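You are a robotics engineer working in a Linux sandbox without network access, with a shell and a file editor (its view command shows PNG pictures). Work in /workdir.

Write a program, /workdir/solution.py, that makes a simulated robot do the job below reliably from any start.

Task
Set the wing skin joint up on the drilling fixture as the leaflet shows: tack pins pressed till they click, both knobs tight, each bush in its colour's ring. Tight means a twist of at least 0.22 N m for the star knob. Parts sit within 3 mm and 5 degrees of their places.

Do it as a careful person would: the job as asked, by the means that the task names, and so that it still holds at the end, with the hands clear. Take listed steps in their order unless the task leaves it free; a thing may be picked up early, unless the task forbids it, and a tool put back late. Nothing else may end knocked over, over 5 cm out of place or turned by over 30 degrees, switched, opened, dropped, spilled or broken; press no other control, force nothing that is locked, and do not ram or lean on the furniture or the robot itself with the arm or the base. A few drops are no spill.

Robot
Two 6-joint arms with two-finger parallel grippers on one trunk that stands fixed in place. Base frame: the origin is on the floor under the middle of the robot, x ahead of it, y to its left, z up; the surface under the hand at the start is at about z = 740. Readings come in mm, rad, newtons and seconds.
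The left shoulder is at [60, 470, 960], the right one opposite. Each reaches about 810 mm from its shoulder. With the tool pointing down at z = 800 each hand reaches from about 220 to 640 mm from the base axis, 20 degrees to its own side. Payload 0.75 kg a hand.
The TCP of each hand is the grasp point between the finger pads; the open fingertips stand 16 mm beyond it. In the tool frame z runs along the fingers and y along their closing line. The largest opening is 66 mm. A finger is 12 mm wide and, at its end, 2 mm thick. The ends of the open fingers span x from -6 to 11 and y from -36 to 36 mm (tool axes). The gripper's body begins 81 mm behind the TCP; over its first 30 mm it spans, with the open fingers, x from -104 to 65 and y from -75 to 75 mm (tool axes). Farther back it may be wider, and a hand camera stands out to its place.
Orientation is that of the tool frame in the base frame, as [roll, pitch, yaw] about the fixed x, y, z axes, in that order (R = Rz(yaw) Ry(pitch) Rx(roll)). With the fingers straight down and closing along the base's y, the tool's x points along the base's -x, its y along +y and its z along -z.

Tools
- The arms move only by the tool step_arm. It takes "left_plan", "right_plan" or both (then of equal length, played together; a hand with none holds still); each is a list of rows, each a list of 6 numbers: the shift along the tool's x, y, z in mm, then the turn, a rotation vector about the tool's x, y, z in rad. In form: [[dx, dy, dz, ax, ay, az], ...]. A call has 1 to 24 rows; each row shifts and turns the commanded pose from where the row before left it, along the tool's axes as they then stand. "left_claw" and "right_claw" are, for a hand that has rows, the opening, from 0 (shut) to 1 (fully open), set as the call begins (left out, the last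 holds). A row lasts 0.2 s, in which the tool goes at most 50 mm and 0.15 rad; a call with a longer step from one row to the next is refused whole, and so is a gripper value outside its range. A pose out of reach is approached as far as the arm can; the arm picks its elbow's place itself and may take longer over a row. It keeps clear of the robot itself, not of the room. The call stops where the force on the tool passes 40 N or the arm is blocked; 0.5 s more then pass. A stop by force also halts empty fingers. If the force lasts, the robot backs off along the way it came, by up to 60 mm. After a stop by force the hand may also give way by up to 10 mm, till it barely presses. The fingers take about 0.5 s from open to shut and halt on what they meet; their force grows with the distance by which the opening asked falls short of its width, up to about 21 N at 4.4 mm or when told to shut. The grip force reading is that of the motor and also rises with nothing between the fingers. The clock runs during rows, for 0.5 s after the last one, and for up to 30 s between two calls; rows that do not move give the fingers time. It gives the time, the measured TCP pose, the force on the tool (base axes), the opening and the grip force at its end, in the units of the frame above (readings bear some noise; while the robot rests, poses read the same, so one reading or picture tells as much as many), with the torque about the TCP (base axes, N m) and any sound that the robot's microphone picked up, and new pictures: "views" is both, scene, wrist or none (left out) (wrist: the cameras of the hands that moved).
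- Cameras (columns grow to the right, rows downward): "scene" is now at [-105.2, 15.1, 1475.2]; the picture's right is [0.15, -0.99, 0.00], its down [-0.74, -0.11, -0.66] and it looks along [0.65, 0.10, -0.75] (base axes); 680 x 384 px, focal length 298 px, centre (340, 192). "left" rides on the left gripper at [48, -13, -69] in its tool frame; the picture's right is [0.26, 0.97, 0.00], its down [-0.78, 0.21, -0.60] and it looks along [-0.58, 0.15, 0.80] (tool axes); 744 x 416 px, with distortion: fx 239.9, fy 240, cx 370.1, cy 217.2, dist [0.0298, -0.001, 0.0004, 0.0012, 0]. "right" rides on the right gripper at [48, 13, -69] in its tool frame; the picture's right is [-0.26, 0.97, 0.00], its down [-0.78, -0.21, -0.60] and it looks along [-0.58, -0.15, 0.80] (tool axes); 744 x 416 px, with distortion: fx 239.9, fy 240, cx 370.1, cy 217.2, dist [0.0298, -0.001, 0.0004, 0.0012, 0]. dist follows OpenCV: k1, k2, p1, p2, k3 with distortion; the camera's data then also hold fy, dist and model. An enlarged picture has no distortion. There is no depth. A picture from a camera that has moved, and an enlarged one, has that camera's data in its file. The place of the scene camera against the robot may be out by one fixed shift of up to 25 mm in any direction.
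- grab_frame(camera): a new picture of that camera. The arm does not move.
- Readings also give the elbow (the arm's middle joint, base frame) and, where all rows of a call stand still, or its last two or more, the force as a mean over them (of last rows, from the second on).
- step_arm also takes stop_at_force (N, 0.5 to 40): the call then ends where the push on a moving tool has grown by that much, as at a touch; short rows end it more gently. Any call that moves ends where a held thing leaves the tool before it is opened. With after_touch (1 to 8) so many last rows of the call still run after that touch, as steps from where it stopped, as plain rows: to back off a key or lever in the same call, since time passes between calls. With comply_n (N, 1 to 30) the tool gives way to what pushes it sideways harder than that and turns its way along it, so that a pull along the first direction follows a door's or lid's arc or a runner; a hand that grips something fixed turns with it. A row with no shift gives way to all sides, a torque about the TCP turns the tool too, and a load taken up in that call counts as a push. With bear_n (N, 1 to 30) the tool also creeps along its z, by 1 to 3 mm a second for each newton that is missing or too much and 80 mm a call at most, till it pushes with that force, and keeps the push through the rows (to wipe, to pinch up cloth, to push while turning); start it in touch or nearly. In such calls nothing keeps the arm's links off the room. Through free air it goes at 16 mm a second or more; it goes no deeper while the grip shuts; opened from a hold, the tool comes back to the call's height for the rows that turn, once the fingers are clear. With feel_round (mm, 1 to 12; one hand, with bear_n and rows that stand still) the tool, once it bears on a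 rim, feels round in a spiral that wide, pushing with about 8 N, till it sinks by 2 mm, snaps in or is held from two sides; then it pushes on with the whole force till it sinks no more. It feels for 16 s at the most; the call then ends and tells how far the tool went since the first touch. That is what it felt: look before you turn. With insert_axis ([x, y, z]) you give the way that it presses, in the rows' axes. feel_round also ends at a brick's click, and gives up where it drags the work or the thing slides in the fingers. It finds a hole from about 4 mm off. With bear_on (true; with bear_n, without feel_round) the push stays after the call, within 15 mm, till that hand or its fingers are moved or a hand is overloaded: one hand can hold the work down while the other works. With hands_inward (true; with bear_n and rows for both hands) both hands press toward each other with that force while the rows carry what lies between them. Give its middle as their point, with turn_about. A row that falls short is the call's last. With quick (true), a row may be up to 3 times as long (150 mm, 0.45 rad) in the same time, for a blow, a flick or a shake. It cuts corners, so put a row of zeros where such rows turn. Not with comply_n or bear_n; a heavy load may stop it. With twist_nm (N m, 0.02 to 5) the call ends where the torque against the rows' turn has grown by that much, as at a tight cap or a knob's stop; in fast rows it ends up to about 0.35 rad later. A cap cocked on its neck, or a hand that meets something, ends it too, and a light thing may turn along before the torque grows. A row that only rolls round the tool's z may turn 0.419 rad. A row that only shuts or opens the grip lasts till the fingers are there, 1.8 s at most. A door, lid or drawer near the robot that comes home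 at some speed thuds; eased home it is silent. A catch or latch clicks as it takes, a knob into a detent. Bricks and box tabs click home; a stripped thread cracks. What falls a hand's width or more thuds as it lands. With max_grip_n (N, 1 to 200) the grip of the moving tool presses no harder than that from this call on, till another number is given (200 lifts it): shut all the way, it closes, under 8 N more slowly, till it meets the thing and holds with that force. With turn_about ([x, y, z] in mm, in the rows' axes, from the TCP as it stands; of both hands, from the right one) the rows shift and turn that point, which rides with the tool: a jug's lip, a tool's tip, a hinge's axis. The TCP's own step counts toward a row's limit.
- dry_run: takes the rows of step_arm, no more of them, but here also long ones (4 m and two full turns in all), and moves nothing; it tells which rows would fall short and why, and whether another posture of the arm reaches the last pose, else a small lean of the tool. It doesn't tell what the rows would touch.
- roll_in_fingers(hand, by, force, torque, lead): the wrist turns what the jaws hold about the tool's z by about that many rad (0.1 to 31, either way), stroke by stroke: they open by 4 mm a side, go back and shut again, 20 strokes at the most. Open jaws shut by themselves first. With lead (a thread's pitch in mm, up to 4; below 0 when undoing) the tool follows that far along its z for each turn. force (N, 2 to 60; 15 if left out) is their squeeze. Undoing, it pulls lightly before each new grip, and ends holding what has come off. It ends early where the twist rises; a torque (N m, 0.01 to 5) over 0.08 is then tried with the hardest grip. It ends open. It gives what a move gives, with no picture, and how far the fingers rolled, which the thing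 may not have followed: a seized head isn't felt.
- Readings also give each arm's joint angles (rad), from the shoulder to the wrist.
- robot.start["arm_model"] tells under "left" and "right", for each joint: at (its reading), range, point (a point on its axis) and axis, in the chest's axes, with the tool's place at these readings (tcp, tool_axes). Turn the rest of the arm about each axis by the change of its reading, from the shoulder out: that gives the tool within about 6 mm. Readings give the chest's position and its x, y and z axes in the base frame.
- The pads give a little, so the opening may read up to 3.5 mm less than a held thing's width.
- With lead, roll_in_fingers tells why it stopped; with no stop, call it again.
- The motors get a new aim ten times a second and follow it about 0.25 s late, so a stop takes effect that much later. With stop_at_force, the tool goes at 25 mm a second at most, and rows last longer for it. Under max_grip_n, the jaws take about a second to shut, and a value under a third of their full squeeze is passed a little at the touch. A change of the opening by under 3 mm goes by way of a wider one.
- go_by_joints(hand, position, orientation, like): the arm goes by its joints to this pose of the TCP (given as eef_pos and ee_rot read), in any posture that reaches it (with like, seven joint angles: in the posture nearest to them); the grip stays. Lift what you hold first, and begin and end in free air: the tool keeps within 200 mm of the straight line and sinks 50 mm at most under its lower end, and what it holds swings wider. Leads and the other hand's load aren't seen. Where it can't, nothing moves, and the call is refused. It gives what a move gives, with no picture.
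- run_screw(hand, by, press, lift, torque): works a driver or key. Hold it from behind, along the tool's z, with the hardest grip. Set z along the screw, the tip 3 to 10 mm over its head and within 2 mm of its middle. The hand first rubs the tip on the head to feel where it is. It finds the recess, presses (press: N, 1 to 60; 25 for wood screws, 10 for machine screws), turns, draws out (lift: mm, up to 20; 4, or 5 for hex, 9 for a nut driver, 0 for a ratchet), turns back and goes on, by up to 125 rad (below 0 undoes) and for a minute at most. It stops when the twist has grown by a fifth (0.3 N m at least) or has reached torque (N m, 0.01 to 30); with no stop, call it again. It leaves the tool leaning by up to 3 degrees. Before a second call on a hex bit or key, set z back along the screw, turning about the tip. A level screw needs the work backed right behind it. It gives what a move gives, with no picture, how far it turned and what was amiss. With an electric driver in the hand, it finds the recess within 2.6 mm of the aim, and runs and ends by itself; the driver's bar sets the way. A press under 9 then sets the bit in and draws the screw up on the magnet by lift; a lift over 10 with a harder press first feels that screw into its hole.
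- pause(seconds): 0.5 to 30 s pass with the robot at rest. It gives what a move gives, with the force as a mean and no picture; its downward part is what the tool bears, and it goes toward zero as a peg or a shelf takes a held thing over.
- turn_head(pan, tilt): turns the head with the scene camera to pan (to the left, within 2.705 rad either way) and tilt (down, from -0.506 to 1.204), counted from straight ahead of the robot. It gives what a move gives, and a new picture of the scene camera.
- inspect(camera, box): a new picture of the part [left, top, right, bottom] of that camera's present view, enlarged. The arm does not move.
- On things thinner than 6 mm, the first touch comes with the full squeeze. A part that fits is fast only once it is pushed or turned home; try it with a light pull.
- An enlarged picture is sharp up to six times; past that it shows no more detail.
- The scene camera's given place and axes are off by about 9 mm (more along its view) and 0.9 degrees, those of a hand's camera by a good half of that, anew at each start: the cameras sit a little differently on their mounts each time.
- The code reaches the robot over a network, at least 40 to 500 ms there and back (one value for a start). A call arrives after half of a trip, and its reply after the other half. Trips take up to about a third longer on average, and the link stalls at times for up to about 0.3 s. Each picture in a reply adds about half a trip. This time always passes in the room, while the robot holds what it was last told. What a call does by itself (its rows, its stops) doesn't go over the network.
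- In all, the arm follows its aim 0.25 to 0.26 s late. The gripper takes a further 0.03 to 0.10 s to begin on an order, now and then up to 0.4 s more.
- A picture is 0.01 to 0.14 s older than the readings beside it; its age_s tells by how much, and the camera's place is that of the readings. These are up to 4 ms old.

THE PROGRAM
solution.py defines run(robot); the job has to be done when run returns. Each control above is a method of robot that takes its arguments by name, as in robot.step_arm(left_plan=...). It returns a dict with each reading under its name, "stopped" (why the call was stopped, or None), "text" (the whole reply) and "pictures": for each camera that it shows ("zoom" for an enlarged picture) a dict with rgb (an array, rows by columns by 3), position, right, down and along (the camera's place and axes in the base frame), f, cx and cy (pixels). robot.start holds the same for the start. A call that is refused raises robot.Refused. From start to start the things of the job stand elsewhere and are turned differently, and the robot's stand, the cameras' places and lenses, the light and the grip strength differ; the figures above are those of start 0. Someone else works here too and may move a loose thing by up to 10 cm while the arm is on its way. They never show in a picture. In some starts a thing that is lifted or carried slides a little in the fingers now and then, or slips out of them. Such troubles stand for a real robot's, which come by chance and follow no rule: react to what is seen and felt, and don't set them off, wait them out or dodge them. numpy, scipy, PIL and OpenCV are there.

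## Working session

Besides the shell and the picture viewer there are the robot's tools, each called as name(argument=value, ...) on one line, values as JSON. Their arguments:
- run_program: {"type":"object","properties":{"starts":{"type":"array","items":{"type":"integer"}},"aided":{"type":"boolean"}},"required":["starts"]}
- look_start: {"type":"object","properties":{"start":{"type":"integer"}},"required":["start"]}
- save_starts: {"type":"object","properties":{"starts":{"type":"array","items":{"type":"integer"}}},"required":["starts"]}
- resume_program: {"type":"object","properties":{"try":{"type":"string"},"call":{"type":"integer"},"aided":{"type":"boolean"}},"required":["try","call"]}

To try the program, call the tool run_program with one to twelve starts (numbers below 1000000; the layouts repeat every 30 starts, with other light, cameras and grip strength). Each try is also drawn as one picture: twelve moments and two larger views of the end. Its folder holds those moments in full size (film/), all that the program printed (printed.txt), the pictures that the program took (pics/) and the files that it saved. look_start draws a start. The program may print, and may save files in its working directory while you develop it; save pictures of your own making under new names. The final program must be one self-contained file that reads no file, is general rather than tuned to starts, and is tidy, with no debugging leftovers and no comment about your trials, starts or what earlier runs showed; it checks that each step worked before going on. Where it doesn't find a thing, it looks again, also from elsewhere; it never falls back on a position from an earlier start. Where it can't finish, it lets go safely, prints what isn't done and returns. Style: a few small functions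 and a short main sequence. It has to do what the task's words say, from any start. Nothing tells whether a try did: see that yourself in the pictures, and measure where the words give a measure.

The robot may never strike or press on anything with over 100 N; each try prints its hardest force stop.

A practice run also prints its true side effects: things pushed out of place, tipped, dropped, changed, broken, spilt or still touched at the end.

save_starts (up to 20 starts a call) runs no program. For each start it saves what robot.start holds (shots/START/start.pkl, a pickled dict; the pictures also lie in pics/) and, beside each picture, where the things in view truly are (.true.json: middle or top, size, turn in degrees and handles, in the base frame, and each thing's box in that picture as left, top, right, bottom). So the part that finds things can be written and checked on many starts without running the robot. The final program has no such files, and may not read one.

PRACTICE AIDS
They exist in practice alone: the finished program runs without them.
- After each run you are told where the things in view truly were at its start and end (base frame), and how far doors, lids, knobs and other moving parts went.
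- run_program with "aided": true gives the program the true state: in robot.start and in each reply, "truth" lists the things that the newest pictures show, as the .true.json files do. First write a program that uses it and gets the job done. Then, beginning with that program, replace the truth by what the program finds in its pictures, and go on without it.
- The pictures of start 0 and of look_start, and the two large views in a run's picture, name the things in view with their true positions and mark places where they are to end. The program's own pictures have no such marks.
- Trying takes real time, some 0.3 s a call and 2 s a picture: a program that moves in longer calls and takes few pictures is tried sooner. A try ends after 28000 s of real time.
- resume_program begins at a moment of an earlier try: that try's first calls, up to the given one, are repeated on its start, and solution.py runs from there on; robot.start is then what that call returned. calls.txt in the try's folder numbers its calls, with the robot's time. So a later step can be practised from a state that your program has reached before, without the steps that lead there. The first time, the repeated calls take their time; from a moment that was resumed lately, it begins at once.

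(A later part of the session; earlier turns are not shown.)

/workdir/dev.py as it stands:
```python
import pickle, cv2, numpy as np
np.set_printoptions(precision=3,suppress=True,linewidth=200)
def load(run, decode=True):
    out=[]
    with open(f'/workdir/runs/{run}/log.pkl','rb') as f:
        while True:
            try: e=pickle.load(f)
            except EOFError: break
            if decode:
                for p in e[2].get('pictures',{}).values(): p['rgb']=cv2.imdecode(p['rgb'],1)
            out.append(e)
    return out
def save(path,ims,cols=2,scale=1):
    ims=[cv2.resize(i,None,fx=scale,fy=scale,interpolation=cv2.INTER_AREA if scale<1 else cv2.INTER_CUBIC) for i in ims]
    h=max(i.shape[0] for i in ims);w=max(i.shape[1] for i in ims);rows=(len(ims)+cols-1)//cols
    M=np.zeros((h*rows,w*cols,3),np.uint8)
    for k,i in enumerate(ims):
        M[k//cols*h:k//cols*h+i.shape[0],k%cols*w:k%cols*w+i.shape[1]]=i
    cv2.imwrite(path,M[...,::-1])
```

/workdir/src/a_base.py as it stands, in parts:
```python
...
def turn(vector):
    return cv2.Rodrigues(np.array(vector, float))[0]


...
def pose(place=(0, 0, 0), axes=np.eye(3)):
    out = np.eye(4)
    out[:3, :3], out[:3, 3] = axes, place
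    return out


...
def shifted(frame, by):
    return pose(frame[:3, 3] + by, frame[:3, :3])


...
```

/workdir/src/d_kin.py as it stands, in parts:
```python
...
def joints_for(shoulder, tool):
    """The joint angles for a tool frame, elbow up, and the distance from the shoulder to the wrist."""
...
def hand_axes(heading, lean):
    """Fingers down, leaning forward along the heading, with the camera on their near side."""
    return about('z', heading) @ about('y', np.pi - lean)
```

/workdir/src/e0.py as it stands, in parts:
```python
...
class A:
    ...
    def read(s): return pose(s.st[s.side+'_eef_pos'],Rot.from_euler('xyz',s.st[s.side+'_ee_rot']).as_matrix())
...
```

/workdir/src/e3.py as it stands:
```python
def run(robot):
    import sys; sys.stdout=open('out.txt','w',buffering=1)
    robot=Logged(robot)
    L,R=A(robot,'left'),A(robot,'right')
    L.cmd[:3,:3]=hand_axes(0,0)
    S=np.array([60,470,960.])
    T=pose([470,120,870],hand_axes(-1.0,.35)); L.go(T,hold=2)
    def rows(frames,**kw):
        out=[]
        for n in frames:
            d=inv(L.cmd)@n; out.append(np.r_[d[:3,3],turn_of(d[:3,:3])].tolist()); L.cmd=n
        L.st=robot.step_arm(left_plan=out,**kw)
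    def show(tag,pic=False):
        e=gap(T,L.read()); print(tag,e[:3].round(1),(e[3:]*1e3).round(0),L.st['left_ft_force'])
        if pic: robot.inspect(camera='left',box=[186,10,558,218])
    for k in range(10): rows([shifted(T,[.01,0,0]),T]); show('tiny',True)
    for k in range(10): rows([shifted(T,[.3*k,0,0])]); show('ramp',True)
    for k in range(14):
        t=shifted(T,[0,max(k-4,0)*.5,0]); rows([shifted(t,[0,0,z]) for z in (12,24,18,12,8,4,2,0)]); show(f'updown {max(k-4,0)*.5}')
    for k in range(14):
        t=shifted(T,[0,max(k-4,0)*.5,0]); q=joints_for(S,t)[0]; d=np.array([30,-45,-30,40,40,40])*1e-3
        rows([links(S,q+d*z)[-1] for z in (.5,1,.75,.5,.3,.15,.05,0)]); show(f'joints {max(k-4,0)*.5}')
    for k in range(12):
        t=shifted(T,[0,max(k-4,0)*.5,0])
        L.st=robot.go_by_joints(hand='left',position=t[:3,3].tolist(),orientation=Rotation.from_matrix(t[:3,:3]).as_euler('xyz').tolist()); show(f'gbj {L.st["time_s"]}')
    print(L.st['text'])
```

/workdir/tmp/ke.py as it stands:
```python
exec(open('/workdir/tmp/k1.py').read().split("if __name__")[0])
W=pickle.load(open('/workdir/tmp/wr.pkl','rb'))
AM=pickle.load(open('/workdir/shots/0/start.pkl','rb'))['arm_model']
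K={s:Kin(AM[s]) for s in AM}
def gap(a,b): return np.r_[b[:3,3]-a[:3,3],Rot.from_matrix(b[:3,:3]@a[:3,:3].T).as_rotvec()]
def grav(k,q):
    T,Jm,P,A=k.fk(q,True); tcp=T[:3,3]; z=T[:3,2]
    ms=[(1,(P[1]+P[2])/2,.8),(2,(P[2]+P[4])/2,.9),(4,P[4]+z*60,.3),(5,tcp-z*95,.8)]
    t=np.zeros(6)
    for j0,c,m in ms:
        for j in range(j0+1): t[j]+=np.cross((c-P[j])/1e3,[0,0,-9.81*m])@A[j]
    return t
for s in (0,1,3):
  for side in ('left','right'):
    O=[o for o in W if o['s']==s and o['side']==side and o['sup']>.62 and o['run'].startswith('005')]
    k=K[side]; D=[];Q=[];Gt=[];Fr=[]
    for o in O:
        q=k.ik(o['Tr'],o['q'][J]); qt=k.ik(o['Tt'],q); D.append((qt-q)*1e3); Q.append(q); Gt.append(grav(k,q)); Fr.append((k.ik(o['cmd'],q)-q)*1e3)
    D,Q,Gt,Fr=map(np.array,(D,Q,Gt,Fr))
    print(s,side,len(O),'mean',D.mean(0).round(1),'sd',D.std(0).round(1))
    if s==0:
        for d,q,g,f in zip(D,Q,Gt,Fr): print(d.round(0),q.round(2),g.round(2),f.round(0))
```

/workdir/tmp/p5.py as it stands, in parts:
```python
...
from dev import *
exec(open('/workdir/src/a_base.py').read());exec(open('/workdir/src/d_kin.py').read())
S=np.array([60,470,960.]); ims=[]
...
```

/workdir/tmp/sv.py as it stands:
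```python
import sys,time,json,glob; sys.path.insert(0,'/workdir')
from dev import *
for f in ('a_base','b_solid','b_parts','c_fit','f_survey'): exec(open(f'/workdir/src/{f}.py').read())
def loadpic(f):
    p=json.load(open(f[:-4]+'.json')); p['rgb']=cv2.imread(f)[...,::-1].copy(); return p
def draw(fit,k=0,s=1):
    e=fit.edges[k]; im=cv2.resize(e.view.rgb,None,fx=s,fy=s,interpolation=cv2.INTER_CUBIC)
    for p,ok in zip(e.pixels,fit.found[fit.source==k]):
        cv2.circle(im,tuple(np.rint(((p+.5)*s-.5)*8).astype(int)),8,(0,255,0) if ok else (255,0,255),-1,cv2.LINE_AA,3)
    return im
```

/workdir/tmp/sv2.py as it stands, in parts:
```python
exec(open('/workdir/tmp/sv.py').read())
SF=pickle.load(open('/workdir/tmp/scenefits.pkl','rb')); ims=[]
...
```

View /workdir/tmp/a.png

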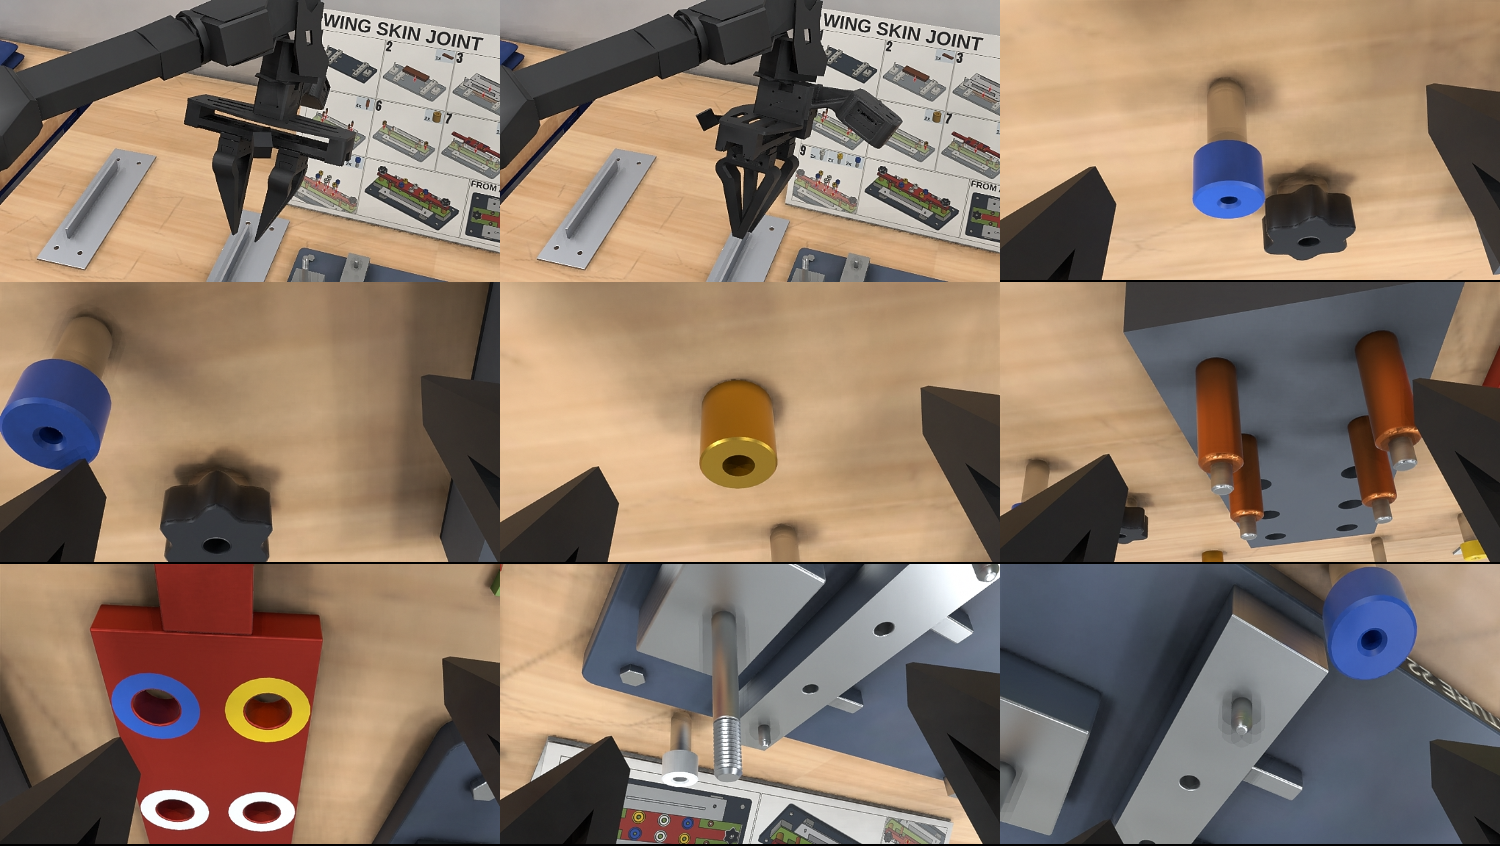

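```bash
cd /workdir && cat runs/009_start1/out.txt | cut -c1-200; head -70 runs/008_start1/out.txt | cut -c1-160
```

```text
left 2.9 [470. 120. 870.] err [-2.4 -0.8  6.3] [ 0.68  0.54 -0.06] [2.1, -1.5, 3.6] [0.12, 0.08, 0.02]  
tiny [-2.5 -0.7  6. ] [12.  9. -1.] [2.3, -0.5, 3.7]
tiny [-2.2 -0.7  5.7] [13. 10. -1.] [1.4, -1.2, 3.9]
tiny [-2.3 -0.6  5.5] [13. 10. -1.] [1.3, -1.7, 3.4]
tiny [-2.4 -0.5  5.2] [13. 10. -1.] [0.6, -1.0, 2.6]
tiny [-2.9 -0.2  5. ] [14. 11. -0.] [0.2, -0.6, 2.9]
tiny [-3.  -0.1  4.7] [14. 11. -0.] [0.8, -1.7, 2.5]
tiny [-3.   0.   4.5] [13. 13. -1.] [0.3, 0.0, 2.5]
tiny [-2.8 -0.1  4.3] [13. 13. -1.] [-0.6, -1.1, 3.1]
tiny [-2.9 -0.1  4.1] [15. 14. -1.] [-0.2, -0.6, 2.2]
tiny [-2.9  0.   3.9] [15. 14. -1.] [-0.3, -1.4, 2.2]
ramp [-3.   0.2  3.5] [15. 14. -1.] [-0.9, -0.5, 2.3]
ramp [-3.   0.2  3.4] [15. 14. -1.] [-4.5, 2.6, 1.3]
ramp [-3.2  0.5  2.4] [17. 15. -3.] [-7.9, 3.6, 1.2]
ramp [-3.3  0.1  2.5] [16. 16. -5.] [-2.8, 1.2, 1.9]
ramp [-3.3  0.1  2.2] [16. 16. -5.] [-5.8, 4.0, 0.6]
ramp [-3.2  0.1  2.2] [16. 16. -5.] [-6.5, 3.3, 1.2]
ramp [-3.1  0.1  2.2] [16. 16. -7.] [-4.1, 2.6, 2.9]
ramp [-2.8  0.3  1.6] [16. 16. -5.] [-8.3, 4.9, 0.5]
ramp [-2.6  0.3  1.7] [16. 16. -5.] [-7.6, 4.6, 1.3]
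ramp [-2.8  0.6  0.9] [16. 18. -6.] [-8.8, 6.3, 0.1]
updown 0.0 [ 0.1 -1.2  6.7] [ 8.  7. -2.] [1.0, -2.1, 3.8]
updown 0.0 [-0.8 -0.2  6.5] [ 8.  7. -2.] [1.0, -2.2, 3.6]
updown 0.0 [-0.1 -0.5  6.7] [ 8.  7. -2.] [2.2, -2.2, 3.4]
updown 0.0 [-1.4  0.6  3.8] [12. 12. -1.] [-2.2, 1.1, 2.0]
updown 0.0 [-0.5  0.1  5.7] [10.  8. -3.] [0.6, 0.0, 2.9]
updown 0.5 [-0.6 -0.3  6.7] [ 8.  7. -4.] [1.0, -1.4, 3.6]
updown 1.0 [-0.9  0.1  6.7] [ 8.  7. -4.] [1.1, -1.9, 4.1]
updown 1.5 [-2.   1.3  4.8] [10.  8. -2.] [0.5, -0.5, 3.5]
updown 2.0 [-1.9  1.3  5.1] [ 9.  8. -4.] [1.0, -1.4, 3.3]
updown 2.5 [-1.2  1.7  5.9] [10.  8. -4.] [0.8, -0.9, 3.4]
updown 3.0 [-2.3  2.2  5.2] [ 8.  7. -6.] [1.4, -2.1, 3.5]
updown 3.5 [-2.5  3.4  5.1] [ 8.  7. -6.] [1.9, -2.9, 3.8]
updown 4.0 [-2.8  4.1  6. ] [ 9.  8. -4.] [1.2, -2.1, 4.1]
updown 4.5 [-2.1  4.1  4.8] [ 9.  8. -4.] [1.7, -1.8, 2.8]
joints 0.0 [0.8 3.1 4.8] [10.  5. -1.] [2.4, -0.9, 4.1]
joints 0.0 [0.1 5.3 4.2] [ 7.  8. -1.] [-0.8, 1.5, 2.1]
joints 0.0 [0.4 4.3 5.8] [ 9.  8. -0.] [2.9, -0.6, 3.5]
joints 0.0 [0.7 4.4 4.9] [12.  6. -1.] [2.4, -1.0, 3.2]
joints 0.0 [1.9 3.  5.6] [ 9.  1. -2.] [2.2, -0.4, 3.3]
joints 0.5 [0.5 3.1 5.8] [11.  3.  1.] [2.2, -1.1, 3.5]
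joints 1.0 [0.3 5.5 3.2] [15. 12. -2.] [-2.7, 3.9, 1.9]
joints 1.5 [0.4 3.8 4.1] [11.  7.  0.] [0.6, 0.3, 3.2]
joints 2.0 [0.9 6.6 3. ] [12.  6. -1.] [-2.1, 2.2, 1.6]
joints 2.5 [1.6 6.7 3.8] [13.  8. -5.] [-0.3, 2.0, 2.9]
joints 3.0 [1.2 6.6 5. ] [ 9.  6. -2.] [3.0, -1.2, 3.6]
joints 3.5 [1.2 7.6 4.2] [12.  6. -1.] [0.3, -0.3, 3.1]
joints 4.0 [2.2 7.7 5.1] [14.  0. -5.] [0.4, 0.3, 2.5]
joints 4.5 [2.3 9.2 4. ] [14.  3. -4.] [0.9, -0.2, 3.8]
gbj 83.0 [ 0.2  3.3 -4.6] [13.  4. -4.] [1.5, 0.0, 3.2]
gbj 83.8 [ 0.1  3.3 -4.9] [14.  5. -2.] [1.0, 0.0, 3.7]
gbj 84.5 [ 0.   3.4 -5.1] [14.  5. -2.] [1.4, -0.6, 3.5]
gbj 85.3 [ 0.   3.5 -5.3] [13.  7. -3.] [0.0, -0.1, 3.2]
gbj 86.0 [-0.1  3.5 -5.5] [13.  7. -3.] [0.1, -0.5, 3.6]
gbj 86.8 [-0.2  3.5 -5.7] [15.  8. -3.] [0.8, 0.3, 3.1]
gbj 87.5 [-0.4  3.6 -5.6] [15.  8. -3.] [1.3, 0.2, 2.8]
gbj 88.3 [-0.7  3.7 -6.1] [15.  8. -3.] [3.7, -2.5, 2.7]
gbj 89.0 [-1.1  3.8 -6.4] [15.  8. -3.] [2.6, -2.3, 4.2]
gbj 89.8 [-1.2  4.  -7.1] [16.  8. -3.] [3.9, -2.8, 2.6]
gbj 90.5 [-1.8  4.1 -8. ] [15.  9. -3.] [3.2, -2.5, 2.3]
gbj 91.3 [-2.2  4.4 -8.5] [17. 11. -2.] [3.8, -2.9, 1.2]
time_s: 91.3
left_eef_pos: [467.8, 124.4, 861.5]
left_ee_rot: [-3.141, 0.33, 2.14]
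left_ft_force: [3.8, -2.9, 1.2]
left_wrist_torque: [0.15, 0.12, 0.06]
left_grip_width: 65.9
left_gripper_force: 0.1
left_joint angles: [0.661, 0.541, 0.0, 1.499, 0.152, 0.796, -0.431]
left_elbow: [223.0, 341.7, 1189.2]
right_eef_pos: [447.1, -353.0, 1023.3]
right_ee_rot: [-3.136, -0.023, -3.138]
right_ft_force: [-0.5, 0.6, -1.5]
right_wrist_torque: [-0.03, 0.01, 0.0]
right_grip_width: 66.3
right_gripper_force: 0.0
right_joint angles: [0.293, 0.173, 0.0, 1.473, 0.002, 1.52, 0.29]
right_elbow: [167.4, -436.9, 1247.4]
chest position: [-0.1, -0.1, 960.0]
chest axes: [[1.0, 0.0, 0.0], [0.0, 1.0, 0.0], [0.0, 0.0, 1.0]]
head pan, tilt: [-0.014, 0.754]
{'stopped': None, 'text': 'every row is in reach', 'every row is in reach': '', 'pictures': {}}
left hand would fall short: row 2 (row 2: the arm is stretched; short by 834.0 mm and 0.0 rad; no clear posture reaches the last pose from here)
left 3.5 [488.2  86.2 872.5] err [-7.2  0.  -0.1] [ 0.91  1.14 -0.36] [-8.3, 5.4, 1.6] [0.1, 0.13, -0.01]  
left 4.3 [496.5  90.1 875.4] err [-5.4 -0.8 -0.7] [ 1.17  1.21 -0.28] [-1.6, 2.1, 1.4] [0.07, 0.09, -0.04]  
left 5.0 [494.7  90.9 876. ] err [-3.6 -3.1  0.3] [ 0.62  1.15 -0.5 ] [3.1, -3.1, 1.7] [0.11, 0.06, 0.01]  
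left 5.8 [492.9  93.2 875. ] err [-3.8 -3.7 -2.5] [ 0.49  1.37 -0.72] [6.7, -4.8, -0.9] [0.01, 0.12, -0.05]  
left 6.5 [493.1  93.8 877.8] err [-3.5 -2.4 -6.3] [ 1.03  1.45 -0.89] [5.8, -4.3, -2.8] [-0.08, -0.13, 0.01]  
left 7.3 [492.8  92.5 881.6] err [ -3.1  -1.  -10.1] [ 1.4   1.75 -0.73] [10.5, -7.6, -3.5] [0.1, 0.01, -0.09]  
left 8.0 [492.4  91.1 885.4] err [ -2.8  -0.5 -10.8] [ 1.22  1.94 -0.27] [12.0, -8.8, -2.3] [0.08, 0.12, -0.01]  
left 8.8 [492.1  90.6 886.1] err [ -3.7   0.4 -11.7] [ 1.45  2.2  -0.37] [5.9, -4.4, -3.8] [-0.08, -0.01, 0.14]  
left 9.5 [493.   89.7 887. ] err [ -2.8   1.6 -10.8] [ 1.59  1.88 -0.33] [8.8, -6.1, -3.0] [-0.03, 0.11, -0.12]  
left 10.3 [492.1  88.5 886.1] err [-2.6  1.1 -8.9] [ 1.17  1.74 -0.39] [4.6, -4.3, -2.3] [0.06, -0.07, 0.07]  
left 11.0 [491.9  89.  884.2] err [-3.   1.2 -7.1] [ 0.91  1.73 -0.71] [2.4, -1.7, -2.2] [-0.03, -0.03, 0.01]  
left 11.8 [492.2  85.4 882.9] err [-1.4  5.8 -6.1] [ 1.43  1.56 -0.14] [0.9, 0.2, -2.0] [0.03, 0.12, -0.09]  
left 12.5 [491.5  81.4 881.8] err [-3.   5.8 -3.4] [ 1.03  1.72 -0.13] [-6.9, 5.1, 0.1] [0.1, 0.16, -0.04]  
left 13.3 [492.   79.4 880. ] err [-1.7  5.1 -0.5] [ 0.77  1.53 -0.05] [-9.3, 6.8, 0.9] [0.09, 0.1, -0.07]  
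left 14.0 [491.5  78.7 877.5] err [-0.9  4.3  2.3] [0.51 1.17 0.21] [-4.1, 1.8, 1.6] [0.1, 0.12, -0.05]  
left 14.8 [491.   78.7 875. ] err [-0.9  4.4  2.3] [0.46 1.09 0.33] [-4.0, 3.1, 2.7] [-0.01, 0.17, 0.03]  
left 15.5 [490.6  78.8 873.6] err [-0.6  4.4  2.3] [0.57 0.98 0.26] [-4.6, 5.2, 1.4] [-0.1, 0.02, 0.04]  
left 16.3 [490.3  78.7 873. ] err [-0.3  4.5  2.8] [0.56 0.86 0.29] [-2.6, 2.6, 1.4] [-0.01, 0.1, 0.07]  
left 17.0 [490.   78.7 872.4] err [0.1 4.4 3. ] [0.57 0.64 0.28] [-2.4, 2.4, 3.3] [0.11, 0.16, 0.0]  
left 17.8 [489.7  78.7 872. ] err [-2.   5.3 -0.1] [1.05 1.08 0.  ] [-9.6, 6.5, 1.0] [-0.03, -0.08, -0.02]  
left 18.5 [490.6  78.2 873.4] err [-2.7  4.4 -0.7] [0.85 1.39 0.1 ] [-10.8, 7.8, 0.2] [0.06, -0.11, 0.07]  
left 20.1 [491.   79.5 877. ] err [-4.1  2.9 -3.9] [1.   1.49 0.01] [-4.8, 3.0, -0.3] [-0.04, -0.08, 0.09]  
left 21.6 [492.1  80.9 880.2] err [-6.4  2.  -7.5] [ 1.37  1.72 -0.34] [-5.6, 4.0, -1.9] [-0.09, -0.08, 0.04]  
left 23.2 [494.   81.9 883.8] err [-6.2 -0.2 -7.6] [ 1.    1.74 -0.56] [1.5, -2.0, -1.1] [0.12, 0.13, -0.01]  
left 24.7 [494.5  83.7 884.9] err [-6.  -0.7 -8.7] [ 1.03  1.59 -0.78] [3.6, -2.2, -1.6] [-0.02, 0.08, -0.08]  
left 26.3 [494.5  84.7 886. ] err [ -5.3   0.7 -10.7] [ 1.47  1.78 -0.67] [2.5, -1.4, -3.7] [-0.09, -0.06, -0.04]  
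left 27.8 [494.   84.  887.7] err [ -4.3  -0.2 -11.2] [ 1.26  1.85 -0.37] [7.7, -5.8, -2.9] [0.11, 0.03, 0.01]  
left 29.4 [493.1  84.3 888.6] err [ -3.5  -0.6 -11.6] [ 1.18  1.76 -0.38] [10.3, -7.4, -3.8] [0.05, -0.13, 0.1]  
left 30.9 [492.3  84.8 889.1] err [ -3.  -1. -11.] [ 1.11  1.73 -0.39] [11.1, -8.6, -2.6] [0.05, -0.11, 0.1]  
left 32.5 [491.8  85.2 888.9] err [ -4.   -0.3 -10.9] [ 1.02  1.79 -0.38] [11.9, -8.2, -3.4] [0.12, 0.11, -0.06]  
left 34.0 [492.2  84.8 888.8] err [ -5.2   1.3 -11.2] [ 1.35  1.8  -0.76] [-1.3, -0.1, -3.6] [-0.12, -0.1, 0.06]  
left 50.9 [489.  111.3 893.3] err [-1.8 -1.7 -8. ] [ 0.82  1.32 -0.43] [11.2, -7.6, -2.9] [-0.11, -0.12, 0.03]  
left 51.7 [491.5 114.1 899.4] err [-4.9 -3.  -9.2] [ 1.25  1.81 -0.9 ] [11.2, -8.1, -2.8] [0.09, 0.07, -0.16]  
left 52.5 [494.6 115.4 900.6] err [-5.  -2.9 -9.4] [ 1.03  2.1  -0.57] [10.7, -8.1, -3.3] [0.08, 0.09, -0.04]  
left 53.2 [494.6 115.2 900.8] err [-4.7 -1.7 -8.6] [ 0.99  1.9  -0.35] [11.3, -7.8, -2.4] [-0.04, 0.19, 0.07]  
left 54.0 [494.4 114.1 899.9] err [-6.3  0.3 -8.6] [ 1.36  2.09 -0.5 ] [-1.5, 1.4, -3.9] [-0.09, -0.1, 0.07]  
left 54.7 [496.  112.1 900. ] err [-5.6  0.8 -7.2] [ 1.05  1.71 -0.36] [0.0, -0.6, -1.0] [0.06, 0.1, 0.05]  
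left 55.5 [495.3 111.5 898.6] err [-5.8  1.5 -5.5] [ 0.88  1.53 -0.34] [-1.9, 0.8, -1.3] [0.0, 0.08, -0.03]  
left 56.2 [495.4 110.9 896.9] err [-6.5  2.4 -3.9] [ 0.86  1.61 -0.5 ] [-6.5, 4.3, -1.5] [-0.1, -0.02, 0.09]  
left 57.0 [496.2 110.  895.2] err [-5.8  3.  -0.8] [ 0.77  1.51 -0.46] [-10.1, 6.6, -0.9] [-0.03, -0.03, -0.05]  
left 57.7 [495.5 109.4 892.2] err [-4.   3.6  0.7] [ 0.68  1.2  -0.3 ] [-7.9, 6.0, 0.5] [0.09, 0.11, -0.13]  
left 58.5 [493.6 108.7 890.7] err [-1.8  4.   2.3] [ 0.55  0.87 -0.04] [-2.3, 1.7, 1.9] [0.12, 0.1, -0.09]  
left 59.2 [490.7 110.8 891.9] err [-1.3  2.6  0.4] [ 0.48  1.28 -0.12] [0.1, 0.5, 1.1] [-0.08, -0.04, 0.06]  
left 60.0 [488.9 112.6 893.4] err [-0.2  2.6 -4.1] [ 0.88  1.23 -0.04] [10.0, -5.2, -1.0] [0.02, 0.11, -0.13]  
left 60.7 [487.5 113.5 896.5] err [-0.3  2.7 -8.6] [1.21 1.52 0.09] [11.7, -6.7, -3.7] [-0.03, -0.04, -0.02]  
left 61.5 [486.9 113.8 900.2] err [-1.5  2.3 -9.6] [ 1.35  1.91 -0.07] [8.0, -6.3, -2.7] [0.0, -0.11, 0.08]  
left 62.2 [487.1 114.2 902.7] err [-1.7  2.2 -8.9] [ 1.33  1.86 -0.07] [11.5, -7.1, -2.3] [0.11, 0.13, -0.03]  
left 63.0 [487.4 114.5 903.5] err [-2.1  1.9 -9.6] [ 1.41  1.97 -0.08] [6.4, -3.8, -3.8] [-0.02, -0.04, 0.03]  
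left 63.7 [487.7 114.7 904.2] err [-2.2  1.5 -9.9] [ 1.38  2.05 -0.1 ] [11.4, -8.0, -3.0] [0.09, 0.1, -0.03]  
left 64.5 [487.9 115.1 904.8] err [-2.6  1.  -9.8] [ 1.38  2.03 -0.12] [12.1, -7.9, -2.2] [0.07, 0.04, 0.01]  
left 65.2 [488.2 115.5 905. ] err [-3.2  0.6 -9.6] [ 1.32  1.94 -0.19] [12.0, -7.8, -1.8] [0.11, 0.13, -0.02]  
left 66.0 [488.6 115.9 905. ] err [-3.7  0.3 -8.9] [ 1.29  1.91 -0.35] [9.0, -6.4, -3.4] [0.02, -0.1, 0.09]  
left 67.5 [492.4 120.5 908.3] err [ -7.3   1.  -11.9] [ 1.37  2.4  -0.25] [-1.2, 0.4, -5.0] [-0.11, -0.03, 0.11]  
left 69.0 [496.  121.4 911.4] err [-7.3 -0.  -9.5] [ 1.11  2.37 -0.34] [-3.8, 1.1, -3.2] [-0.11, -0.05, 0.12]  
left 70.6 [497.1 122.4 910.6] err [-7.7 -0.1 -8.5] [ 1.22  2.16 -0.55] [-1.6, 0.6, -2.9] [-0.08, 0.03, 0.08]  
left 72.2 [497.7 122.8 909.7] err [-7.7 -0.4 -7. ] [ 1.13  1.91 -0.67] [-1.3, -0.5, -1.2] [0.1, 0.09, -0.05]  
left 73.7 [497.9 123.  908.4] err [-8.2  0.5 -5.7] [ 1.25  1.91 -0.76] [-6.2, 3.7, -2.0] [-0.11, -0.1, 0.01]  
left 75.2 [498.3 122.5 907.1] err [-7.8  0.5 -3.7] [ 1.18  1.7  -0.82] [-7.3, 3.7, -1.8] [-0.03, 0.01, -0.06]  
left 76.8 [498.1 122.4 905.3] err [-6.6  0.6 -1.3] [ 1.02  1.34 -0.8 ] [-7.2, 4.2, -1.2] [0.02, 0.04, -0.05]  
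left 78.3 [497.3 122.3 903. ] err [-5.9  0.8  1.1] [ 0.99  1.17 -0.76] [-8.2, 4.8, 0.3] [0.04, -0.07, -0.08]  
left 79.9 [496.5 122.  900.7] err [-4.   0.2  3.2] [ 0.74  0.79 -0.56] [-3.8, 0.6, 2.3] [0.07, 0.08, -0.09]  
left 81.4 [494.9 122.5 898.6] err [-2.8 -0.3  5. ] [ 0.52  0.57 -0.41] [0.8, -0.9, 1.8] [-0.02, 0.0, 0.09]  
left 99.1 [463.8  73.1 894.3] err [-3.4  2.6 -0.2] [ 1.12  1.26 -0.24] [-14.0, 12.4, -1.3] [-0.1, -0.05, -0.09]  
left 99.8 [465.8  71.5 893.7] err [-4.1  3.  -0.5] [ 1.17  1.49 -0.59] [-12.6, 11.0, -0.9] [0.09, 0.11, -0.09]  
left 100.6 [466.4  71.1 894. ] err [-2.8  3.2 -0.1] [ 1.13  1.27 -0.13] [-8.9, 8.7, -0.7] [-0.02, 0.07, -0.08]  
left 101.3 [465.2  70.9 893.6] err [-0.5  2.8  0.3] [0.9  0.77 0.34] [-1.7, 3.0, 0.0] [-0.03, -0.06, 0.05]  
left 102.1 [462.8  71.4 893.2] err [0.3 2.2 0.9] [0.56 0.59 0.39] [4.2, -3.8, 1.7] [-0.08, -0.08, 0.08]  
left 102.9 [462.1  71.9 892.6] err [-1.1  3.   1.4] [0.71 1.08 0.3 ] [-1.1, 0.9, 0.5] [-0.05, -0.01, 0.07]  
```

```bash
cd /workdir && python -c "
from dev import *
for run in ('006_start0','004_start1','003_start0'):
  try: L=load(run)
  except Exception as e: print(run,e); continue
  n=0
  for name,kw,d,tag in L:
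    if name=='inspect' and n<5:
        n+=1
        p=d['pictures']['zoom']; print(kw,p['rgb'].shape,{k:v for k,v in p.items() if k in('f','cx','cy','along')},list(d.keys())[:8])
L=load('006_start0')
print(L[0][2].keys()); print({k:v for k,v in L[0][2]['pictures']['left'].items() if k!='rgb'})
for name,kw,d,tag in L:
    if d.get('stopped') or 'bear_n' in kw: print({k:v for k,v in kw.items() if 'plan' not in k},d['stopped'],'|',d['text'][:300].replace('\n',' / '))
"; cat runs/004_start1/calls.txt | cut -c1-200; cat tmp/ke2.py
```

```text
{'camera': 'scene', 'box': [270, 157, 386, 273]} (384, 680, 3) {'along': array([ 0.788,  0.244, -0.566]), 'f': 987.9, 'cx': 379.7, 'cy': 115.9} ['stopped', 'text', '3.31 times; it has an f, cx and cy of its own', 'truth', 'pictures']
{'camera': 'scene', 'box': [270, 157, 386, 273]} (384, 680, 3) {'along': array([ 0.788,  0.244, -0.566]), 'f': 987.9, 'cx': 379.7, 'cy': 115.9} ['stopped', 'text', '3.31 times; it has an f, cx and cy of its own', 'truth', 'pictures']
{'camera': 'right', 'box': [294, 114, 437, 257]} (417, 744, 3) {'along': array([ 0.846, -0.149, -0.512]), 'f': 702.7, 'cx': 385.4, 'cy': 300.5} ['stopped', 'text', '2.93 times; it has an f, cx and cy of its own', 'truth', 'pictures']
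{'camera': 'right', 'box': [299, 110, 440, 251]} (417, 744, 3) {'along': array([ 0.727, -0.146, -0.671]), 'f': 713.0, 'cx': 373.8, 'cy': 316.5} ['stopped', 'text', '2.97 times; it has an f, cx and cy of its own', 'truth', 'pictures']
{'camera': 'right', 'box': [293, 102, 439, 249]} (417, 744, 3) {'along': array([ 0.792, -0.146, -0.594]), 'f': 684.2, 'cx': 383.7, 'cy': 326.2} ['stopped', 'text', '2.85 times; it has an f, cx and cy of its own', 'truth', 'pictures']
004_start1 [Errno 2] No such file or directory: '/workdir/runs/004_start1/log.pkl'
003_start0 [Errno 2] No such file or directory: '/workdir/runs/003_start0/log.pkl'
dict_keys(['stopped', 'text', 'time_s', 'left_eef_pos', 'left_ee_rot', 'left_ft_force', 'left_wrist_torque', 'left_grip_width', 'left_gripper_force', 'left_joint angles', 'left_elbow', 'right_eef_pos', 'right_ee_rot', 'right_ft_force', 'right_wrist_torque', 'right_grip_width', 'right_gripper_force', 'right_joint angles', 'right_elbow', 'chest position', 'chest axes', 'head pan, tilt', 'truth', 'arm_model', 'pictures'])
{'position': array([ 303.5,   21.6, 1054.4]), 'right': array([-0.25 ,  0.968,  0.023]), 'down': array([0.786, 0.189, 0.589]), 'along': array([ 0.566,  0.165, -0.808]), 'f': 239.9, 'cx': 370.1, 'cy': 217.2, 'fy': 240.0, 'dist': array([ 0.03 , -0.001,  0.   ,  0.001,  0.   ]), 'model': 'radial', 'age_s': 0.033}
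{'stop_at_force': 6} stopped in row 9 (left hand): the force on the tool changed by as much as was asked; the commanded pose now lies on the row's line, as far along as the tool got | time_s: 16.7 / left_eef_pos: [353.5, 514.4, 755.6] / left_ee_rot: [-3.122, 0.005, -3.14] / left_ft_force: [1.5, 0.5, 3.5] / left_wrist_torque: [-0.07, 0.04, -0.05] / left_grip_width: 0.1 / left_gripper_force: 14.6 / left_joint angles: [-0.164, 0.347, 0.0, 2.314, 0.044, 0.476, -0.201] / left_elbow: [214.4, 495.9, 12
{'bear_n': 10} None | time_s: 29.6 / left_eef_pos: [355.5, 515.3, 755.3] / left_ee_rot: [-3.126, 0.016, -3.137] / left_ft_force: [-2.6, 1.2, 13.8] / left_mean force: [-1.87, 0.15, 11.49] / left_wrist_torque: [-0.02, 0.28, 0.03] / left_grip_width: 0.1 / left_gripper_force: 15.4 / left_joint angles: [-0.164, 0.349, 0.0, 2.316, 0.04, 0.466
1 3.5 s step_arm
2 6.8 s step_arm
3 8.0 s turn_head
4 8.0 s inspect
5 8.1 s inspect
6 8.2 s inspect
exec(open('/workdir/tmp/ke.py').read().split("for s in (0,1,3)")[0])
def skew(v): return np.cross(np.eye(3),v)
def feats(k,o):
    q=k.ik(o['Tr'],o['q'][J]); T,Jm,P,A=k.fk(q,True); R=T[:3,:3]; g=grav(k,q); fr=(k.ik(o['cmd'],q)-q)
    F={}
    F['off']=Jm*.04
    F['toolt']=np.vstack([R,0*R])*3
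    F['toolr']=np.vstack([0*R,R])*.02
    F['baset']=np.vstack([np.eye(3),0*R])*3
    F['baser']=np.vstack([skew(T[:3,3]-P[1]).T,np.eye(3)])*.005
    F['sag']=(Jm*g)[:,1:5]*[.002,.004,.02,.02]
    F['lash']=(Jm*np.tanh(g/.05))[:,3:5]*.01
    F['fric']=(Jm*np.tanh(fr/.004))*.003
    F['scale']=Jm*(q-q0)*.01
    F['link']=np.vstack([np.c_[P[2]-P[1],P[4]-P[2]]/300,np.zeros((3,2))])*2
    return F,gap(o['Tr'],o['Tt'])
q0=np.array([.7,.6,1.3,0,1,0])
for use in (['off'],['off','toolt','toolr'],['off','toolt','toolr','baset'],['off','toolt','toolr','baset','baser'],['off','toolt','toolr','sag'],['off','toolt','toolr','sag','lash'],['off','toolt','toolr','sag','fric'],['off','toolt','toolr','scale'],['off','toolt','toolr','sag','lash','baset','baser','fric','scale','link']):
  print(use)
  for s in (0,1,3):
   for side in ('left','right'):
    O=[o for o in W if o['s']==s and o['side']==side and o['sup']>.62 and o['run'].startswith('005')]
    k=K[side]; X=[];Y=[];Wt=[]
    for o in O:
        F,e=feats(k,o); X.append(np.hstack([F[u] for u in use])); Y.append(e); Wt.append(np.linalg.inv(o['cov']+np.diag([.3**2]*3+[.002**2]*3)))
    H=sum(x.T@w@x for x,w in zip(X,Wt))+np.eye(X[0].shape[1]); g=sum(x.T@w@y for x,w,y in zip(X,Wt,Y))
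    p=np.linalg.solve(H,g)
    loo=np.array([y-x@np.linalg.solve(H-x.T@w@x,g-x.T@w@y) for x,w,y in zip(X,Wt,Y)])
    print('  ',s,side,(np.sqrt((loo**2).mean(0))*[1,1,1,1e3,1e3,1e3]).round(1),p.round(1) if len(use) in (3,4) or len(use)>7 else '')
```

```bash
cd /workdir && cat > tmp/p6.py <<'E'
exec(open('/workdir/tmp/sv.py').read()); exec(open('/workdir/src/d_kin.py').read())
L=load('009_start1',False); S=np.array([60,470,960.])
def rd(d): return pose(d['left_eef_pos'],Rotation.from_euler('xyz',d['left_ee_rot']).as_matrix())
cmd=rd(L[0][2]); cmd[:3,:3]=hand_axes(0,0); cmd[2,3]+=0
T=pose([470,120,870],hand_axes(-1.0,.35)); first=True
for name,kw,d,tag in L[1:]:
    if name=='step_arm':
        for r in kw['left_plan']: cmd=cmd@pose(r[:3],turn(r[3:]))
        c=shifted(cmd,[0,0,10])
    elif name=='go_by_joints': c=pose(kw['position'],Rotation.from_euler('xyz',kw['orientation']).as_matrix())
    else: continue
    q=joints_for(S,rd(d))[0]; qc=joints_for(S,c)[0]
    if d['time_s']>20: print(name[:2],len(kw.get('left_plan',[])),((qc-q)*1e3).round(1),((q-joints_for(S,T)[0])*1e3).round(1))
print(d['left_eef_pos'],d['left_ee_rot'],d['left_joint angles'])
for name,kw,d,tag in L:
    if name=='inspect': print(repr(d['pictures']['zoom']['along'].tolist()),d['pictures']['zoom']['position'].tolist()); break
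E
python tmp/p6.py
```

```text
st 1 [  6.1 -10.9  -6.5  -3.9  -4.9   3.1] [ -3.3   1.6 -14.1   7.2  34.7  -6.2]
st 1 [  6.2 -10.5  -6.8  -4.   -4.9   3.2] [ -3.1   2.  -15.1   7.2  35.4  -6. ]
st 1 [  5.7 -10.7  -9.1  -1.5  -4.2   0.8] [ -2.2   2.9 -14.1   4.6  35.3  -3.2]
st 8 [  2.4 -12.7  12.7  -4.5 -10.6   3.8] [ -2.4  -1.7 -24.3   8.4  36.3  -9.5]
st 8 [ 2.  -8.8  5.2 -3.8 -7.1  2.5] [ -2.   -5.6 -16.9   7.7  32.8  -8.2]
st 8 [  1.5 -10.8   9.5  -3.9  -9.4   2.5] [ -1.5  -3.6 -21.1   7.8  35.1  -8.1]
st 8 [  1.7 -12.7   3.5  -4.5  -7.7   4. ] [ -1.7  -1.7 -15.2   8.4  33.4  -9.7]
st 8 [  1.2 -11.1   6.8  -4.1  -8.4   1. ] [ -1.2  -3.3 -18.4   8.   34.2  -6.6]
st 8 [  2.4 -10.3   8.6  -3.4  -9.1   1. ] [ -1.6  -5.  -18.6   6.9  34.3  -5.5]
st 8 [ 3.  -9.8  7.6 -3.6 -8.6  1.7] [ -1.3  -6.6 -16.    6.6  33.2  -4.9]
st 8 [ 3.8 -9.2  0.2 -4.9 -3.2  4.4] [-1.3 -8.  -6.9  7.5 27.3 -6.5]
st 8 [ 4.1 -9.7  1.8 -3.9 -3.7  2.2] [-0.8 -8.6 -6.8  5.9 27.2 -3.2]
st 8 [  3.5 -10.9   7.1  -4.8  -8.7   2.7] [  0.7  -8.3 -10.5   6.4  31.6  -2.5]
st 8 [ 4.4 -8.4 -0.3 -2.5 -2.2 -0.4] [  0.6 -11.7  -1.5   3.7  24.6   1.8]
st 8 [ 3.5 -6.8 -3.5 -1.9 -0.8 -1.8] [  2.3 -14.3   3.4   2.6  22.5   4.4]
st 8 [ 4.  -4.7 -3.6 -3.8 -3.3  2. ] [  2.7 -17.4   5.1   4.   24.5   1.8]
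st 8 [ 3.9 -9.1 -0.4 -3.6 -2.1  1.7] [  3.6 -13.9   3.6   3.4  22.8   3.3]
st 8 [-4.3 -8.2 -2.1 -4.2 -0.  -3.8] [ 4.3 -6.2 -9.6  8.1 25.8 -1.8]
st 8 [ -9.   -3.7 -12.4   4.8   4.1 -13.2] [  9.  -10.7   0.7  -0.9  21.7   7.6]
st 8 [-6.7 -4.5 -4.6 -0.8 -3.5 -6.3] [ 6.7 -9.9 -7.   4.7 29.2  0.7]
st 8 [-6.1 -6.3 -4.6 -4.5 -1.5 -5.4] [ 6.1 -8.2 -7.   8.4 27.3 -0.3]
st 8 [-5.5 -8.3  0.3 -4.   0.9 -6.7] [  5.5  -6.1 -11.9   7.9  24.9   1. ]
st 8 [-2.2 -6.5 -1.4 -8.4 -1.2  2.2] [ 3.  -8.9 -8.6 11.8 26.3 -6.7]
st 8 [ -6.2 -11.   -1.3  -3.8  -7.   -6.1] [ 7.9 -5.4 -7.1  6.8 31.6  2.8]
st 8 [ -2.8 -11.    0.7  -4.1  -2.2  -0.6] [ 5.3 -6.3 -7.4  6.6 26.2 -1.5]
st 8 [-6.7 -9.2 -6.6 -3.7  3.2 -7.1] [10.  -9.1  1.5  5.7 20.2  6.2]
st 8 [ -7.7 -11.9   1.6  -2.1  -5.1 -12.2] [11.8 -7.3 -5.   3.7 28.  12.5]
st 8 [-6.6 -8.5 -0.9 -0.8 -2.1 -8.2] [ 11.6 -11.7  -0.8   1.9  24.4   9.6]
st 8 [-6.3 -9.1 -2.2 -4.5 -1.  -5.6] [ 12.1 -11.9   2.1   5.2  22.8   8.2]
st 8 [-5.4 -9.7  1.9 -9.8 -1.7 -6.5] [ 12.1 -12.3  -0.3  10.   22.9  10.3]
st 8 [ -7.6 -10.5  -0.7  -7.3  -0.2  -8.7] [ 15.1 -12.5   3.9   7.1  20.9  13.7]
go 0 [-3.3 -6.5 -2.3 -7.  -2.8 -4.6] [3.3 6.5 2.3 7.  2.8 4.6]
go 0 [-2.7 -7.5 -1.3 -9.3 -4.4 -0.4] [2.7 7.5 1.3 9.3 4.4 0.4]
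go 0 [-2.7 -7.4 -2.2 -9.1 -3.5 -0.7] [2.7 7.4 2.2 9.1 3.5 0.7]
go 0 [-3.7 -7.9 -2.1 -6.1 -4.2 -3.7] [3.7 7.9 2.1 6.1 4.2 3.7]
go 0 [-3.6 -7.9 -2.7 -6.1 -3.5 -3.7] [3.6 7.9 2.7 6.1 3.5 3.7]
go 0 [-2.3 -9.8  0.4 -8.  -6.3 -1.1] [3.2 8.9 1.3 7.5 5.7 2.3]
go 0 [ -1.4 -10.    1.   -8.4  -6.6   0.2] [3.1 8.1 2.4 7.5 5.4 2.2]
go 0 [ -0.3 -10.8   0.5  -8.7  -5.2   1.2] [2.8 7.9 4.5 7.3 3.4 2.4]
go 0 [  0.8 -11.   -0.2  -9.1  -4.1   2.5] [2.5 7.2 6.8 7.2 1.8 2.3]
go 0 [  2.  -12.6   0.3 -11.3  -3.3   5. ] [2.2 7.9 8.  8.9 0.4 0.9]
go 0 [  2.7 -13.7  -1.2  -8.7  -1.5   3.5] [ 2.3  8.1 11.   5.8 -2.   3.6]
go 0 [  3.6 -14.9  -0.5  -9.5  -2.9   6.8] [ 2.3  8.3 12.   6.2 -1.1  1.6]
[467.8, 124.4, 861.5] [-3.141, 0.33, 2.14] [0.661, 0.541, 0.0, 1.499, 0.152, 0.796, -0.431]
[0.5648, -0.5982, -0.5686] [420.5, 169.5, 925.8]
```

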